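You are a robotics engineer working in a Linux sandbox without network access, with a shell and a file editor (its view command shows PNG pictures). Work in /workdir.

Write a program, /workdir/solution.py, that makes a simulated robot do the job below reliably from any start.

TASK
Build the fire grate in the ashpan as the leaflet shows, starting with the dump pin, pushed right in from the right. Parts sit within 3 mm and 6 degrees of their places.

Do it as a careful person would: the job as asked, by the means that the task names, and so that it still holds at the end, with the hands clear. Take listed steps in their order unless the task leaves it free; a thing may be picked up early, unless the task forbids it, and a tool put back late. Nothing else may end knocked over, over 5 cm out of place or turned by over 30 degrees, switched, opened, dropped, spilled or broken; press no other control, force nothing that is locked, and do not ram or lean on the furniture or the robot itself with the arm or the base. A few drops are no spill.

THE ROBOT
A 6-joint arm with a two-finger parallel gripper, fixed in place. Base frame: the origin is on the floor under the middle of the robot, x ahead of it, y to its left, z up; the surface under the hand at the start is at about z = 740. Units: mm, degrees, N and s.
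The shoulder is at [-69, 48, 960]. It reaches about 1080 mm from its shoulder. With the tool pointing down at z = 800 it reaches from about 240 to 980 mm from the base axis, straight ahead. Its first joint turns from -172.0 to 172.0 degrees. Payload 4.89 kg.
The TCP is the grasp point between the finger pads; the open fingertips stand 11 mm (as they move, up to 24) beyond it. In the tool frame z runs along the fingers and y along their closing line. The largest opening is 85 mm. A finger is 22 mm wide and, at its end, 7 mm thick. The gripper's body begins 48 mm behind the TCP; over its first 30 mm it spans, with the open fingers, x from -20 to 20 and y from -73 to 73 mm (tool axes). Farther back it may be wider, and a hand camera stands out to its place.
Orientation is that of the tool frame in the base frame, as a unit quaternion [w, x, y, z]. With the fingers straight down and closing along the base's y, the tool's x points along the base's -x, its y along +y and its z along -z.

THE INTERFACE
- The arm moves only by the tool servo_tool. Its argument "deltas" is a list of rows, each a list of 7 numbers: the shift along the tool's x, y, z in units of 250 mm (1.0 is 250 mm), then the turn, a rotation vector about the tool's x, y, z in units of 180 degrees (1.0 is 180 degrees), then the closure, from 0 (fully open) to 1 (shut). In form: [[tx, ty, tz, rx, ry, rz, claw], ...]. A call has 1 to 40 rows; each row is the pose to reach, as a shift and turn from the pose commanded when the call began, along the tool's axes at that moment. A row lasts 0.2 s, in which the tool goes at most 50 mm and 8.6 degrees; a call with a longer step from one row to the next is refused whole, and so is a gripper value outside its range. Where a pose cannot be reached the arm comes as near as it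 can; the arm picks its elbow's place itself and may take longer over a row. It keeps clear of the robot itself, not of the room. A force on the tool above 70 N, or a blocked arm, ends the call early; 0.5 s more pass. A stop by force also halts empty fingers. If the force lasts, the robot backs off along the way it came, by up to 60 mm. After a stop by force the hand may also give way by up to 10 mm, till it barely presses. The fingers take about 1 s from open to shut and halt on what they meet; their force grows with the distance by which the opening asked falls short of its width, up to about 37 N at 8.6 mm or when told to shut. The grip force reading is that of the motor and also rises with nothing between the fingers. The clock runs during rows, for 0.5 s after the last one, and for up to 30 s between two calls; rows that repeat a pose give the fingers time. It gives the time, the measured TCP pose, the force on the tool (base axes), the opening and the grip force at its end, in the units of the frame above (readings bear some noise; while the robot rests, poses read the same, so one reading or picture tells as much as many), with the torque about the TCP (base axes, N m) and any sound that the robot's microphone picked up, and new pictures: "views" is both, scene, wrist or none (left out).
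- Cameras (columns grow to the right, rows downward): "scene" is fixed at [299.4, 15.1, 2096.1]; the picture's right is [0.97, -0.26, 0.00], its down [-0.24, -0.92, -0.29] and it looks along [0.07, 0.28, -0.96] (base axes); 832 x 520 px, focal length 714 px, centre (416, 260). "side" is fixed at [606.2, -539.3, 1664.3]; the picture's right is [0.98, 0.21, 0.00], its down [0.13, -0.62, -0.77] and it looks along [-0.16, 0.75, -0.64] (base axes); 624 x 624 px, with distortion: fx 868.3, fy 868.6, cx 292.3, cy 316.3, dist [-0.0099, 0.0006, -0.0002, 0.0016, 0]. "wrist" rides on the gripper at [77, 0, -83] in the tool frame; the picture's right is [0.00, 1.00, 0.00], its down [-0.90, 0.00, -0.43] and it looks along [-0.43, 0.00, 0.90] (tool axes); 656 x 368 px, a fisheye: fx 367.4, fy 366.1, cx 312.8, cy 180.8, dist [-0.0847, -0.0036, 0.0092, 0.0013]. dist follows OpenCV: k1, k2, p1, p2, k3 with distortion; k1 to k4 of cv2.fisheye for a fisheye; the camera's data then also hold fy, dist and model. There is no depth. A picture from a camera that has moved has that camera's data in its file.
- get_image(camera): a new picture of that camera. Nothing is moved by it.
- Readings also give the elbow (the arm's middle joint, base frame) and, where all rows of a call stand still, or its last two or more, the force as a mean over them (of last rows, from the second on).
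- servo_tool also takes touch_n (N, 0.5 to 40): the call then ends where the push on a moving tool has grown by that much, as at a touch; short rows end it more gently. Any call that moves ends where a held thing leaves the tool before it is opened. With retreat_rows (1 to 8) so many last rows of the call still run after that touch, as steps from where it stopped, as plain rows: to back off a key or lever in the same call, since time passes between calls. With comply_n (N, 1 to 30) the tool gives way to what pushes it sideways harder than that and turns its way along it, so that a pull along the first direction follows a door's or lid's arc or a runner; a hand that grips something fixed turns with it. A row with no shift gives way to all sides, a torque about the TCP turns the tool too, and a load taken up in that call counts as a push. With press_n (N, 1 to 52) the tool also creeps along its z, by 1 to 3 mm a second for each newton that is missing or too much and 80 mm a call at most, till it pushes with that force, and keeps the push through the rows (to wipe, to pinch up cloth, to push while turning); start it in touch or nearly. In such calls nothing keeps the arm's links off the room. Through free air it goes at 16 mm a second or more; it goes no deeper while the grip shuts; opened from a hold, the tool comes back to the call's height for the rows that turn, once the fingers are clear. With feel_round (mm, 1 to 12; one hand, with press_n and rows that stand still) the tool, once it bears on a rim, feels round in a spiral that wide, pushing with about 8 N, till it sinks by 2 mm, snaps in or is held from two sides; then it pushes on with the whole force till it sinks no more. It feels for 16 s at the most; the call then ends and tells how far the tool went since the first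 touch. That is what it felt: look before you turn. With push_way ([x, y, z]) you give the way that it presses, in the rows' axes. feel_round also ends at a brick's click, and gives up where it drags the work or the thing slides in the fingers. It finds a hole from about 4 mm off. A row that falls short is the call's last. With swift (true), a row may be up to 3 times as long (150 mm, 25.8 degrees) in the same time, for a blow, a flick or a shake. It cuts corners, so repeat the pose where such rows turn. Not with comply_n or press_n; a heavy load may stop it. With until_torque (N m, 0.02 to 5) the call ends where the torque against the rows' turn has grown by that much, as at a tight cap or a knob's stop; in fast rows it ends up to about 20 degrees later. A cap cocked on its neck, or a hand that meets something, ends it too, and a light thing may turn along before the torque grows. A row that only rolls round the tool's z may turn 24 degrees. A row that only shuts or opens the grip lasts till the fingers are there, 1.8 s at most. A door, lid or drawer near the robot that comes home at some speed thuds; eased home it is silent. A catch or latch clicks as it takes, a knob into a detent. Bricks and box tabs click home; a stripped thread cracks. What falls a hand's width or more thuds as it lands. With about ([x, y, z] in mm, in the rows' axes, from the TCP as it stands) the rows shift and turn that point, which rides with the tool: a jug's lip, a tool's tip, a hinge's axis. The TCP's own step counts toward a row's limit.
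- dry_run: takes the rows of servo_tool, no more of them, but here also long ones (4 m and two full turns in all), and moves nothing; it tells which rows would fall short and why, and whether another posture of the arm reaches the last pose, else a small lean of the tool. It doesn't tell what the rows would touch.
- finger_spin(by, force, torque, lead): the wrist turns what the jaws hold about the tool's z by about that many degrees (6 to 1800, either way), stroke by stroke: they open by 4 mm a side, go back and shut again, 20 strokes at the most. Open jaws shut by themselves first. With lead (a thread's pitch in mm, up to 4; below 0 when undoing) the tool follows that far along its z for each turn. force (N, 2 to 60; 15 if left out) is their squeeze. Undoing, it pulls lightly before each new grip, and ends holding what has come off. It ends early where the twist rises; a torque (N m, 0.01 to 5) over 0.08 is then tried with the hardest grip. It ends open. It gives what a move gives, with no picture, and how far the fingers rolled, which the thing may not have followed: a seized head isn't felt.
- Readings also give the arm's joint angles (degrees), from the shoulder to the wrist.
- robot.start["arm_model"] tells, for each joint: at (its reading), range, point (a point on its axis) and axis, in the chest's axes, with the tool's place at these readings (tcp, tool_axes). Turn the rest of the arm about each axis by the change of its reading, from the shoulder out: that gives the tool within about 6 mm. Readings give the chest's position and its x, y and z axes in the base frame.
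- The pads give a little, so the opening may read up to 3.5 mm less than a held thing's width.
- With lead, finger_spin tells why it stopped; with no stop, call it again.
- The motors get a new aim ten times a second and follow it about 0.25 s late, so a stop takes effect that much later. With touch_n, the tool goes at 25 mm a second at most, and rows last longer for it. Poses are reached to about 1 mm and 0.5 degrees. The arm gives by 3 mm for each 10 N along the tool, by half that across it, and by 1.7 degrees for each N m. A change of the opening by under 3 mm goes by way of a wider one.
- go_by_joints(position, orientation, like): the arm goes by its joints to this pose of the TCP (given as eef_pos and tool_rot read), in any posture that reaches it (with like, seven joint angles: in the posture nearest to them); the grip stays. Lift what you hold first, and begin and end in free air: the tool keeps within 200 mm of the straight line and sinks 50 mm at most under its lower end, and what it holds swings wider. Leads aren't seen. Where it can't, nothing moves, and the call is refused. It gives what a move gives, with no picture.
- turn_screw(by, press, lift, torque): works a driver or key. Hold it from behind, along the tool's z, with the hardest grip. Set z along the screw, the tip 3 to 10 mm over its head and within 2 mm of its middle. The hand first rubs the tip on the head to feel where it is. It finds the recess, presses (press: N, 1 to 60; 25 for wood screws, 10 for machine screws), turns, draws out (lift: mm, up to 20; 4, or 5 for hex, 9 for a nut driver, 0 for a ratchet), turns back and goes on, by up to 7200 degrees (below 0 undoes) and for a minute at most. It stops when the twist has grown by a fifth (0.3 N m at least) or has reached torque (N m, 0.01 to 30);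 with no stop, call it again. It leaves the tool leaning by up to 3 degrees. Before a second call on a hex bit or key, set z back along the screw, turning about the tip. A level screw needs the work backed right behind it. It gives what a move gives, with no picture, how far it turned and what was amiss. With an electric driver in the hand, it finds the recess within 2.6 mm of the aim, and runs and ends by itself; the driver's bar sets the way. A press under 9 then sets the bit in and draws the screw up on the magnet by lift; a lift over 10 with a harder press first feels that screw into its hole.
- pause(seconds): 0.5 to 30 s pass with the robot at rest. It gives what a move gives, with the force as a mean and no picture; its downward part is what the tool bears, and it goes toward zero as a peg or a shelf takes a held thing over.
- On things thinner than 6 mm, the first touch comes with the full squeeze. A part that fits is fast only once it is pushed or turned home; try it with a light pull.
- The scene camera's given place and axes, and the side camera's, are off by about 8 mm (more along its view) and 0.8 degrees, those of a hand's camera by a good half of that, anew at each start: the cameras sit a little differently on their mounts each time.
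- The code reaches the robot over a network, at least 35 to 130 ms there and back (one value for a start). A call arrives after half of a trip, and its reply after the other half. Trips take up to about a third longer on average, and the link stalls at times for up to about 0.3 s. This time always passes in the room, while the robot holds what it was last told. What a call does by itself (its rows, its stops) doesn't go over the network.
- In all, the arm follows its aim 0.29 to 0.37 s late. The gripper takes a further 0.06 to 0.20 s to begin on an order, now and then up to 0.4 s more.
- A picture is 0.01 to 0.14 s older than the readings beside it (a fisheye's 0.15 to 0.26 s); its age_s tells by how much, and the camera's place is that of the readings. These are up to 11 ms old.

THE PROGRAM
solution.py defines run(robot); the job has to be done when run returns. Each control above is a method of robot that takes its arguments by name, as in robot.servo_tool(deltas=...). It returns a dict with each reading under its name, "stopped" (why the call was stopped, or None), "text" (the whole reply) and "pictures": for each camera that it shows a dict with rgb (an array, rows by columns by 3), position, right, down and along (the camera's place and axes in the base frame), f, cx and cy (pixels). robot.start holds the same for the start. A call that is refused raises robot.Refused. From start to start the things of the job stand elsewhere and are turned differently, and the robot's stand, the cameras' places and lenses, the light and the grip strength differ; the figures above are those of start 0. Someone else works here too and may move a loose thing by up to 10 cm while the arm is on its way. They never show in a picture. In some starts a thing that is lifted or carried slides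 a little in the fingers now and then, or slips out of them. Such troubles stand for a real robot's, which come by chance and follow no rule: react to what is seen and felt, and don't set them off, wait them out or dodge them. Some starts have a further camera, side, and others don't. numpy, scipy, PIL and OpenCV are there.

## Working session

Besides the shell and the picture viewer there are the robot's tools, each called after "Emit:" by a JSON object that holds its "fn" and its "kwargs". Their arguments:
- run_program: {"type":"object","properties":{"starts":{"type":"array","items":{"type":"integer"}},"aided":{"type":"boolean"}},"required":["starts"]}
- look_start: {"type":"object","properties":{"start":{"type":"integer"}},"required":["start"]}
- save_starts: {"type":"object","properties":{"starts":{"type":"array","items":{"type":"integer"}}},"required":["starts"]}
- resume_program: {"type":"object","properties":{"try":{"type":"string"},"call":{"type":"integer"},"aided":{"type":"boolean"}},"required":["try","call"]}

Start 0 reads:
clock: 0.0
eef_pos: [79.5, 433.6, 1007.2]
tool_rot: [0.0, 0.0, 1.0, 0.0]
contact_force: [-1.5, 0.6, 0.6]
moment: [0.0, -0.02, -0.03]
opening: 85.2
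finger_force: 0.0
joint angles: [69.5, -7.6, 0.0, 117.3, 109.7, 90.0, 69.5]
elbow: [35.4, -48.5, 1381.5]
chest position: [-0.2, -0.1, 960.0]
chest axes: [[1.0, 0.0, 0.0], [0.0, 1.0, 0.0], [0.0, 0.0, 1.0]]
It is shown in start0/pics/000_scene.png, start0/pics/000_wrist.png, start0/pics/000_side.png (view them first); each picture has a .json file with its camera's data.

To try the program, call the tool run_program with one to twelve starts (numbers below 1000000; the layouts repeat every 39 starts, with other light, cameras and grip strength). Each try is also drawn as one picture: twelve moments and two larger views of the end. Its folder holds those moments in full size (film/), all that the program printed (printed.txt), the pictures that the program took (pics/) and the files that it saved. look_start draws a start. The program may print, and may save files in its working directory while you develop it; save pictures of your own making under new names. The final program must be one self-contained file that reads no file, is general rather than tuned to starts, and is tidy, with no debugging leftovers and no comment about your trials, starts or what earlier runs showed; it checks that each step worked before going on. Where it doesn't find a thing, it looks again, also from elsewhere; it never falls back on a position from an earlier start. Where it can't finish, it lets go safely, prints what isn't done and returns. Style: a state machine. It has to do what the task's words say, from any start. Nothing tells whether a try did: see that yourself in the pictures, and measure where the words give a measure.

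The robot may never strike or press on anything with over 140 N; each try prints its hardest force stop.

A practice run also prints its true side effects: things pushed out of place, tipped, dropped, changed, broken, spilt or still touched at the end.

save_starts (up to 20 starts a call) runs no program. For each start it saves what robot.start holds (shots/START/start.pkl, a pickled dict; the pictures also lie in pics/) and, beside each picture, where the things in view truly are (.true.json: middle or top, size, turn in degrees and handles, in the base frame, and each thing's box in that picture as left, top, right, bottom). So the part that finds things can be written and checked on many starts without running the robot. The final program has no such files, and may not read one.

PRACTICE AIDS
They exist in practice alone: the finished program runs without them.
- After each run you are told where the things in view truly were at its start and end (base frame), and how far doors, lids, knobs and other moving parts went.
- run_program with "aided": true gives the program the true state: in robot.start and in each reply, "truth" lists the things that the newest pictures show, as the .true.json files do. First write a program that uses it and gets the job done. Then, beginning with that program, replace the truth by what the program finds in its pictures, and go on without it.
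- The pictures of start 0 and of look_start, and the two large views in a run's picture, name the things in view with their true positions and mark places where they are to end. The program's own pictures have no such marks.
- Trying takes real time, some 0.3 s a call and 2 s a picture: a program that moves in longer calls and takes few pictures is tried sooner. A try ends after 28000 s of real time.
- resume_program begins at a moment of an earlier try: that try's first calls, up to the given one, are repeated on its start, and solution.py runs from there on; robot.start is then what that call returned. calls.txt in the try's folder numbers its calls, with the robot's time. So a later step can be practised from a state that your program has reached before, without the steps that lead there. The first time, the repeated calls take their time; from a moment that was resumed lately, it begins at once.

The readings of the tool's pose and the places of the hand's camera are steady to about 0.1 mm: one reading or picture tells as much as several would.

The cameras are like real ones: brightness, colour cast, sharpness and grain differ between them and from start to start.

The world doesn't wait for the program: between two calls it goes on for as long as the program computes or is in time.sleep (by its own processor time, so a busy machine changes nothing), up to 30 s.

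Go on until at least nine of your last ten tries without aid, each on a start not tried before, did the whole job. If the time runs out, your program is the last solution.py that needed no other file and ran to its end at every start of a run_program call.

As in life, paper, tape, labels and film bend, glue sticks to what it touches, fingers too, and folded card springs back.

```bash
cd /workdir; ls -laR . | head -50; cat start0/pics/*.json; nproc; free -g
```

```text
.:
total 16
drwxr-xr-x  4 agent agent 4096 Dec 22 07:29 .
drwxr-xr-x 22 root  root  4096 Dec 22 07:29 ..
drwxr-xr-x  2 agent agent 4096 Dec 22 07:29 pics
drwxr-xr-x  3 agent agent 4096 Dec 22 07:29 start0

./pics:
total 8
drwxr-xr-x 2 agent agent 4096 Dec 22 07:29 .
drwxr-xr-x 4 agent agent 4096 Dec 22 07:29 ..

./start0:
total 12
drwxr-xr-x 3 agent agent 4096 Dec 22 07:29 .
drwxr-xr-x 4 agent agent 4096 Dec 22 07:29 ..
drwxr-xr-x 2 agent agent 4096 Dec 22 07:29 pics

./start0/pics:
total 1336
drwxr-xr-x 2 agent agent   4096 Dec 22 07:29 .
drwxr-xr-x 3 agent agent   4096 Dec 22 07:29 ..
-rw-r--r-- 1 agent agent    195 Jan  1  1970 000_scene.json
-rw-r--r-- 1 agent agent 568438 Jan  1  1970 000_scene.png
-rw-r--r-- 1 agent agent    274 Jan  1  1970 000_side.json
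-rw-r--r-- 1 agent agent 491031 Jan  1  1970 000_side.png
-rw-r--r-- 1 agent agent    269 Jan  1  1970 000_wrist.json
-rw-r--r-- 1 agent agent 284350 Jan  1  1970 000_wrist.png
{"position": [299.4, 15.1, 2096.1], "right": [0.9667, -0.2561, 0.0], "down": [-0.2449, -0.9245, -0.2921], "along": [0.0748, 0.2824, -0.9564], "f": 714.3, "cx": 416.0, "cy": 260.0, "age_s": 0.102}{"position": [606.2, -539.3, 1664.3], "right": [0.9773, 0.2121, 0.0], "down": [0.1347, -0.6206, -0.7725], "along": [-0.1638, 0.7549, -0.635], "f": 868.3, "cx": 292.3, "cy": 316.3, "fy": 868.6, "dist": [-0.0099, 0.0006, -0.0002, 0.0016, 0], "model": "radial", "age_s": 0.102}{"position": [2.3, 434.2, 1091.1], "right": [-0.0002, 1.0, 0.0008], "down": [0.9025, -0.0002, 0.4308], "along": [0.4308, 0.0008, -0.9025], "f": 367.4, "cx": 312.8, "cy": 180.8, "fy": 366.1, "dist": [-0.0847, -0.0036, 0.0092, 0.0013], "model": "fisheye", "age_s": 0.218}2
               total        used        free      shared  buff/cache   available
Mem:               3           0           3           0           0           3
Swap:              0           0           0
```

View /workdir/start0/pics/000_scene.png

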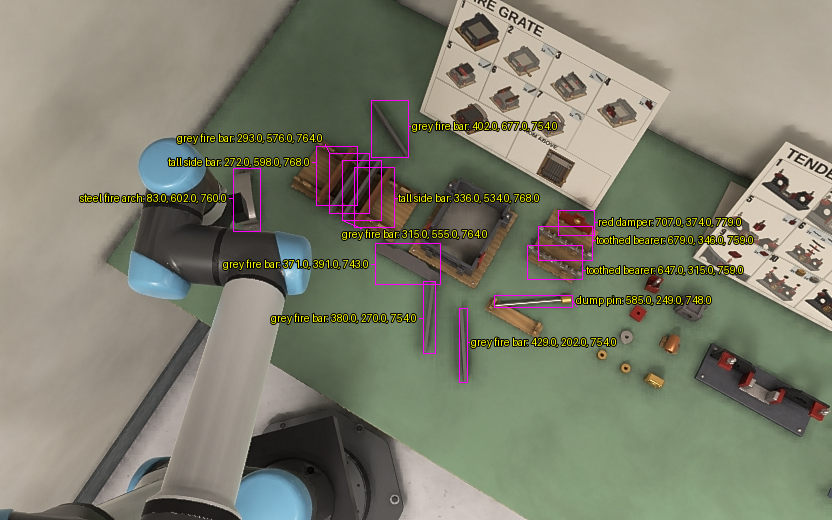

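View /workdir/start0/pics/000_wrist.png

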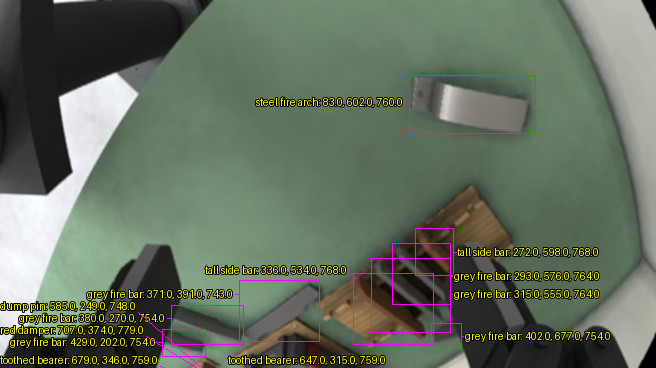

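View /workdir/start0/pics/000_side.png

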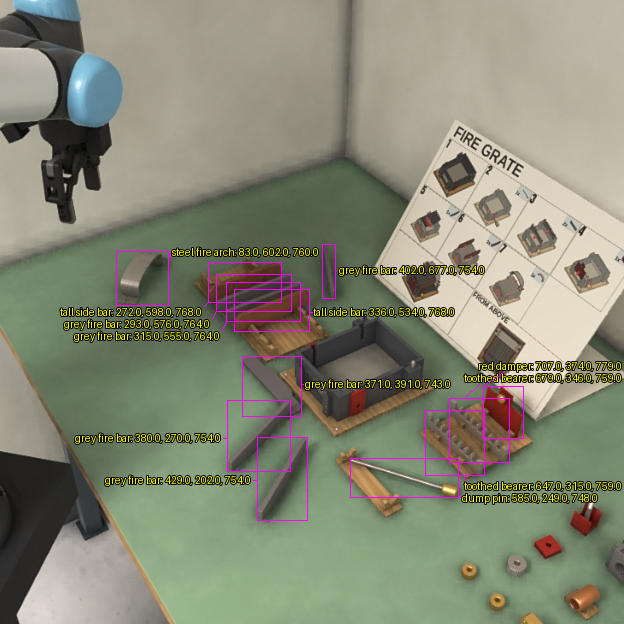

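Emit:
{"fn": "save_starts", "kwargs": {"starts": [0,1,2,3,4,5,6,7,8,9,10,11,12,13,14,15,16,17,18,19]}}

```text
shots/0: start.pkl, pics/000_scene.true.json, pics/000_wrist.true.json, pics/000_side.true.json
shots/1: start.pkl, pics/000_scene.true.json, pics/000_wrist.true.json, pics/000_side.true.json
shots/2: start.pkl, pics/000_scene.true.json, pics/000_wrist.true.json, pics/000_side.true.json
shots/3: start.pkl, pics/000_scene.true.json, pics/000_wrist.true.json, pics/000_side.true.json
shots/4: start.pkl, pics/000_scene.true.json, pics/000_wrist.true.json, pics/000_side.true.json
shots/5: start.pkl, pics/000_scene.true.json, pics/000_wrist.true.json, pics/000_side.true.json
shots/6: start.pkl, pics/000_scene.true.json, pics/000_wrist.true.json, pics/000_side.true.json
shots/7: start.pkl, pics/000_scene.true.json, pics/000_wrist.true.json, pics/000_side.true.json
shots/8: start.pkl, pics/000_scene.true.json, pics/000_wrist.true.json, pics/000_side.true.json
shots/9: start.pkl, pics/000_scene.true.json, pics/000_wrist.true.json, pics/000_side.true.json
shots/10: start.pkl, pics/000_scene.true.json, pics/000_wrist.true.json, pics/000_side.true.json
shots/11: start.pkl, pics/000_scene.true.json, pics/000_wrist.true.json, pics/000_side.true.json
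shots/12: start.pkl, pics/000_scene.true.json, pics/000_wrist.true.json, pics/000_side.true.json
shots/13: start.pkl, pics/000_scene.true.json, pics/000_wrist.true.json, pics/000_side.true.json
shots/14: start.pkl, pics/000_scene.true.json, pics/000_wrist.true.json, pics/000_side.true.json
shots/15: start.pkl, pics/000_scene.true.json, pics/000_wrist.true.json, pics/000_side.true.json
shots/16: start.pkl, pics/000_scene.true.json, pics/000_wrist.true.json, pics/000_side.true.json
shots/17: start.pkl, pics/000_scene.true.json, pics/000_wrist.true.json, pics/000_side.true.json
shots/18: start.pkl, pics/000_scene.true.json, pics/000_wrist.true.json, pics/000_side.true.json
shots/19: start.pkl, pics/000_scene.true.json, pics/000_wrist.true.json, pics/000_side.true.json
```

```bash
cd /workdir; ls -R shots | head -40; cat shots/0/pics/*scene*.true.json; python3 -V; pip list 2>/dev/null
```

```text
shots:
0
1
10
11
12
13
14
15
16
17
18
19
2
3
4
5
6
7
8
9

shots/0:
pics
start.pkl

shots/0/pics:
000_scene.json
000_scene.png
000_scene.true.json
000_side.json
000_side.png
000_side.true.json
000_wrist.json
000_wrist.png
000_wrist.true.json

shots/1:
pics
start.pkl
{"time_s": 0.0, "things": [{"name": "tall side bar", "centre": [272.0, 598.0, 768.0], "size": [7.0, 140.0, 37.0], "yaw": -45.0, "tilt": 0, "foot_top_z": [750.0, 787.0], "box": [316, 146, 357, 205]}, {"name": "grey fire bar", "centre": [402.0, 677.0, 754.0], "size": [7.0, 140.0, 28.0], "yaw": 16.0, "tilt": 0, "foot_top_z": [740.0, 768.0], "box": [371, 100, 408, 157]}, {"name": "grey fire bar", "centre": [371.0, 391.0, 743.0], "size": [7.0, 140.0, 28.0], "yaw": -23.0, "tilt": 90, "foot_top_z": [740.0, 747.0], "box": [375, 243, 440, 284]}, {"name": "grey fire bar", "centre": [293.0, 576.0, 764.0], "size": [7.0, 140.0, 28.0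], "yaw": -45.0, "tilt": 0, "foot_top_z": [750.0, 778.0], "box": [329, 153, 369, 213]}, {"name": "grey fire bar", "centre": [315.0, 555.0, 764.0], "size": [7.0, 140.0, 28.0], "yaw": -45.0, "tilt": 0, "foot_top_z": [750.0, 778.0], "box": [342, 160, 381, 220]}, {"name": "grey fire bar", "centre": [429.0, 202.0, 754.0], "size": [7.0, 140.0, 28.0], "yaw": 168.0, "tilt": 0, "foot_top_z": [740.0, 768.0], "box": [459, 308, 467, 382]}, {"name": "grey fire bar", "centre": [380.0, 270.0, 754.0], "size": [7.0, 140.0, 28.0], "yaw": -22.0, "tilt": 0, "foot_top_z": [740.0, 768.0], "box": [423, 281, 435, 353]}, {"name": "tall side bar", "centre": [336.0, 534.0, 768.0], "size": [7.0, 140.0, 37.0], "yaw": -45.0, "tilt": 0, "foot_top_z": [750.0, 787.0], "box": [354, 167, 394, 227]}, {"name": "toothed bearer", "centre": [647.0, 315.0, 759.0], "size": [115.0, 6.0, 26.0], "yaw": -45.0, "tilt": 0, "foot_top_z": [746.0, 772.0], "box": [527, 245, 582, 279]}, {"name": "toothed bearer", "centre": [679.0, 346.0, 759.0], "size": [115.0, 6.0, 26.0], "yaw": -45.0, "tilt": 0, "foot_top_z": [746.0, 772.0], "box": [538, 226, 592, 260]}, {"name": "red damper", "centre": [707.0, 374.0, 779.0], "size": [70.0, 14.0, 66.0], "yaw": -45.0, "tilt": 0, "foot_top_z": [746.0, 812.0], "box": [558, 210, 594, 235]}, {"name": "dump pin", "centre": [585.0, 249.0, 748.0], "size": [151.0, 16.0, 16.0], "yaw": -10.0, "tilt": 0, "foot_top_z": [740.0, 756.0], "box": [494, 295, 572, 307]}, {"name": "steel fire arch", "centre": [83.0, 602.0, 760.0], "size": [142.0, 34.0, 39.0], "yaw": 86.0, "tilt": 0, "foot_top_z": [740.0, 779.0], "box": [233, 168, 260, 231]}]}Python 3.13.15
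```

Emit:
{"fn": "save_starts", "kwargs": {"starts": [20,21,22,23,24,25,26,27,28,29,30,31,32,33,34,35,36,37,38]}}

```text
shots/20: start.pkl, pics/000_scene.true.json, pics/000_wrist.true.json, pics/000_side.true.json
shots/21: start.pkl, pics/000_scene.true.json, pics/000_wrist.true.json, pics/000_side.true.json
shots/22: start.pkl, pics/000_scene.true.json, pics/000_wrist.true.json, pics/000_side.true.json
shots/23: start.pkl, pics/000_scene.true.json, pics/000_wrist.true.json, pics/000_side.true.json
shots/24: start.pkl, pics/000_scene.true.json, pics/000_wrist.true.json, pics/000_side.true.json
shots/25: start.pkl, pics/000_scene.true.json, pics/000_wrist.true.json, pics/000_side.true.json
shots/26: start.pkl, pics/000_scene.true.json, pics/000_wrist.true.json, pics/000_side.true.json
shots/27: start.pkl, pics/000_scene.true.json, pics/000_wrist.true.json, pics/000_side.true.json
shots/28: start.pkl, pics/000_scene.true.json, pics/000_wrist.true.json, pics/000_side.true.json
shots/29: start.pkl, pics/000_scene.true.json, pics/000_wrist.true.json, pics/000_side.true.json
shots/30: start.pkl, pics/000_scene.true.json, pics/000_wrist.true.json, pics/000_side.true.json
shots/31: start.pkl, pics/000_scene.true.json, pics/000_wrist.true.json, pics/000_side.true.json
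shots/32: start.pkl, pics/000_scene.true.json, pics/000_wrist.true.json, pics/000_side.true.json
shots/33: start.pkl, pics/000_scene.true.json, pics/000_wrist.true.json, pics/000_side.true.json
shots/34: start.pkl, pics/000_scene.true.json, pics/000_wrist.true.json, pics/000_side.true.json
shots/35: start.pkl, pics/000_scene.true.json, pics/000_wrist.true.json, pics/000_side.true.json
shots/36: start.pkl, pics/000_scene.true.json, pics/000_wrist.true.json, pics/000_side.true.json
shots/37: start.pkl, pics/000_scene.true.json, pics/000_wrist.true.json, pics/000_side.true.json
shots/38: start.pkl, pics/000_scene.true.json, pics/000_wrist.true.json, pics/000_side.true.json
```

```bash
cd /workdir; python3 -c "
import pickle,cv2,numpy,scipy
print(cv2.__version__,numpy.__version__,scipy.__version__)
d=pickle.load(open('shots/0/start.pkl','rb'))
for k,v in d.items():
    if k!='pictures': print(k,v)
for k,v in d['pictures'].items(): print(k,{a:(b if a!='rgb' else b.shape) for a,b in v.items()})
"; which gcc g++ cc; python3 -c "import matplotlib"; python3 -c "import torch"; python3 -c "import sklearn"; python3 -c "import numba"; ls $(python3 -c "import numpy,os;print(os.path.dirname(os.path.dirname(numpy.__file__)))")
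```

```text
4.12.0 2.3.5 1.16.1
stopped None
text clock: 0.0
eef_pos: [79.5, 433.6, 1007.2]
tool_rot: [0.0, 0.0, 1.0, 0.0]
contact_force: [-1.5, 0.6, 0.6]
moment: [0.0, -0.02, -0.03]
opening: 85.2
finger_force: 0.0
joint angles: [69.5, -7.6, 0.0, 117.3, 109.7, 90.0, 69.5]
elbow: [35.4, -48.5, 1381.5]
chest position: [-0.2, -0.1, 960.0]
chest axes: [[1.0, 0.0, 0.0], [0.0, 1.0, 0.0], [0.0, 0.0, 1.0]]
clock 0.0
eef_pos [79.5, 433.6, 1007.2]
tool_rot [0.0, 0.0, 1.0, 0.0]
contact_force [-1.5, 0.6, 0.6]
moment [0.0, -0.02, -0.03]
opening 85.2
finger_force 0.0
joint angles [69.5, -7.6, 0.0, 117.3, 109.7, 90.0, 69.5]
elbow [35.4, -48.5, 1381.5]
chest position [-0.2, -0.1, 960.0]
chest axes [[1.0, 0.0, 0.0], [0.0, 1.0, 0.0], [0.0, 0.0, 1.0]]
arm_model {'at': [69.46, -7.61, 0.0, 117.28, 109.67, 90.0, 69.46], 'range': [[-170.0, 170.0], [-95.0, 112.0], [0.0, 0.0], [2.0, 164.0], [-66.0, 273.0], [-170.0, 170.0], [-175.0, 175.0]], 'point': [[60.0, 0.0, 0.0], [-69.2, 48.4, 0.0], [-69.2, 48.4, 0.0], [33.7, -50.2, 421.3], [163.2, 295.4, 289.3], [44.3, 340.0, 289.3], [79.4, 433.6, 189.3]], 'axis': [[0.0, 0.0, 1.0], [-0.9364, 0.3509, 0.0], [0.0, 0.0, 0.0], [-0.9364, 0.3509, 0.0], [0.9364, -0.3509, 0.0], [-0.3509, -0.9364, 0.0001], [0.0, -0.0001, -1.0]], 'slides': [False, False, False, False, False, False, False], 'tcp': [79.4, 433.6, 47.3], 'tool_axes': [[-1.0, 0.0, 0.0], [0.0, 1.0, -0.0001], [0.0, -0.0001, -1.0]]}
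scene {'position': array([ 299.4,   15.1, 2096.1]), 'right': array([ 0.9667, -0.2561,  0.    ]), 'down': array([-0.2449, -0.9245, -0.2921]), 'along': array([ 0.0748,  0.2824, -0.9564]), 'f': 714.3, 'cx': 416.0, 'cy': 260.0, 'age_s': 0.102, 'rgb': (520, 832, 3)}
wrist {'position': array([   2.3,  434.2, 1091.1]), 'right': array([-2.e-04,  1.e+00,  8.e-04]), 'down': array([ 9.025e-01, -2.000e-04,  4.308e-01]), 'along': array([ 4.308e-01,  8.000e-04, -9.025e-01]), 'f': 367.4, 'cx': 312.8, 'cy': 180.8, 'fy': 366.1, 'dist': array([-0.0847, -0.0036,  0.0092,  0.0013]), 'model': 'fisheye', 'age_s': 0.218, 'rgb': (368, 656, 3)}
side {'position': array([ 606.2, -539.3, 1664.3]), 'right': array([0.9773, 0.2121, 0.    ]), 'down': array([ 0.1347, -0.6206, -0.7725]), 'along': array([-0.1638,  0.7549, -0.635 ]), 'f': 868.3, 'cx': 292.3, 'cy': 316.3, 'fy': 868.6, 'dist': array([-0.0099,  0.0006, -0.0002,  0.0016,  0.    ]), 'model': 'radial', 'age_s': 0.102, 'rgb': (624, 624, 3)}
OpenGL
PIL
__pycache__
absl
absl_py-2.2.2.dist-info
etils
etils-1.12.0.dist-info
fsspec
fsspec-2024.12.0.dist-info
glfw
glfw-2.10.0.dist-info
importlib_resources
importlib_resources-6.4.4.dist-info
mujoco
mujoco-3.10.0.dist-info
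mujoco.libs
numpy
numpy-2.3.5.dist-info
numpy.libs
pillow-12.3.0.dist-info
pillow.libs
pyopengl-3.1.10.dist-info
scipy
scipy-1.16.1.dist-info
scipy.libs
typing_extensions-4.15.0.dist-info
typing_extensions.py
zipp
zipp-3.21.0.dist-infowhich: no gcc in (/usr/local/sbin:/usr/local/bin:/usr/sbin:/usr/bin:/sbin:/bin)
which: no g++ in (/usr/local/sbin:/usr/local/bin:/usr/sbin:/usr/bin:/sbin:/bin)
which: no cc in (/usr/local/sbin:/usr/local/bin:/usr/sbin:/usr/bin:/sbin:/bin)
Traceback (most recent call last):
  File "<string>", line 1, in <module>
    import matplotlib
ModuleNotFoundError: No module named 'matplotlib'
Traceback (most recent call last):
  File "<string>", line 1, in <module>
    import torch
ModuleNotFoundError: No module named 'torch'
Traceback (most recent call last):
  File "<string>", line 1, in <module>
    import sklearn
ModuleNotFoundError: No module named 'sklearn'
Traceback (most recent call last):
  File "<string>", line 1, in <module>
    import numba
ModuleNotFoundError: No module named 'numba'
```

```bash
cd /workdir; mkdir -p v; python3 -c "
import cv2,numpy as np
for g in range(4):
    ims=[cv2.imread(f'shots/{i}/pics/000_scene.png') for i in range(g*6,g*6+6)]
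    print([i.shape for i in ims])
    ims=[cv2.resize(i,(832,520)) for i in ims]
    cv2.imwrite(f'v/m{g}.png',np.vstack([np.hstack(ims[k:k+2]) for k in (0,2,4)]))
"
```

```text
[(520, 832, 3), (520, 832, 3), (520, 832, 3), (520, 832, 3), (520, 832, 3), (520, 832, 3)]
[(520, 832, 3), (520, 832, 3), (520, 832, 3), (520, 832, 3), (520, 832, 3), (520, 832, 3)]
[(520, 832, 3), (520, 832, 3), (520, 832, 3), (520, 832, 3), (520, 832, 3), (520, 832, 3)]
[(520, 832, 3), (520, 832, 3), (520, 832, 3), (520, 832, 3), (520, 832, 3), (520, 832, 3)]
```

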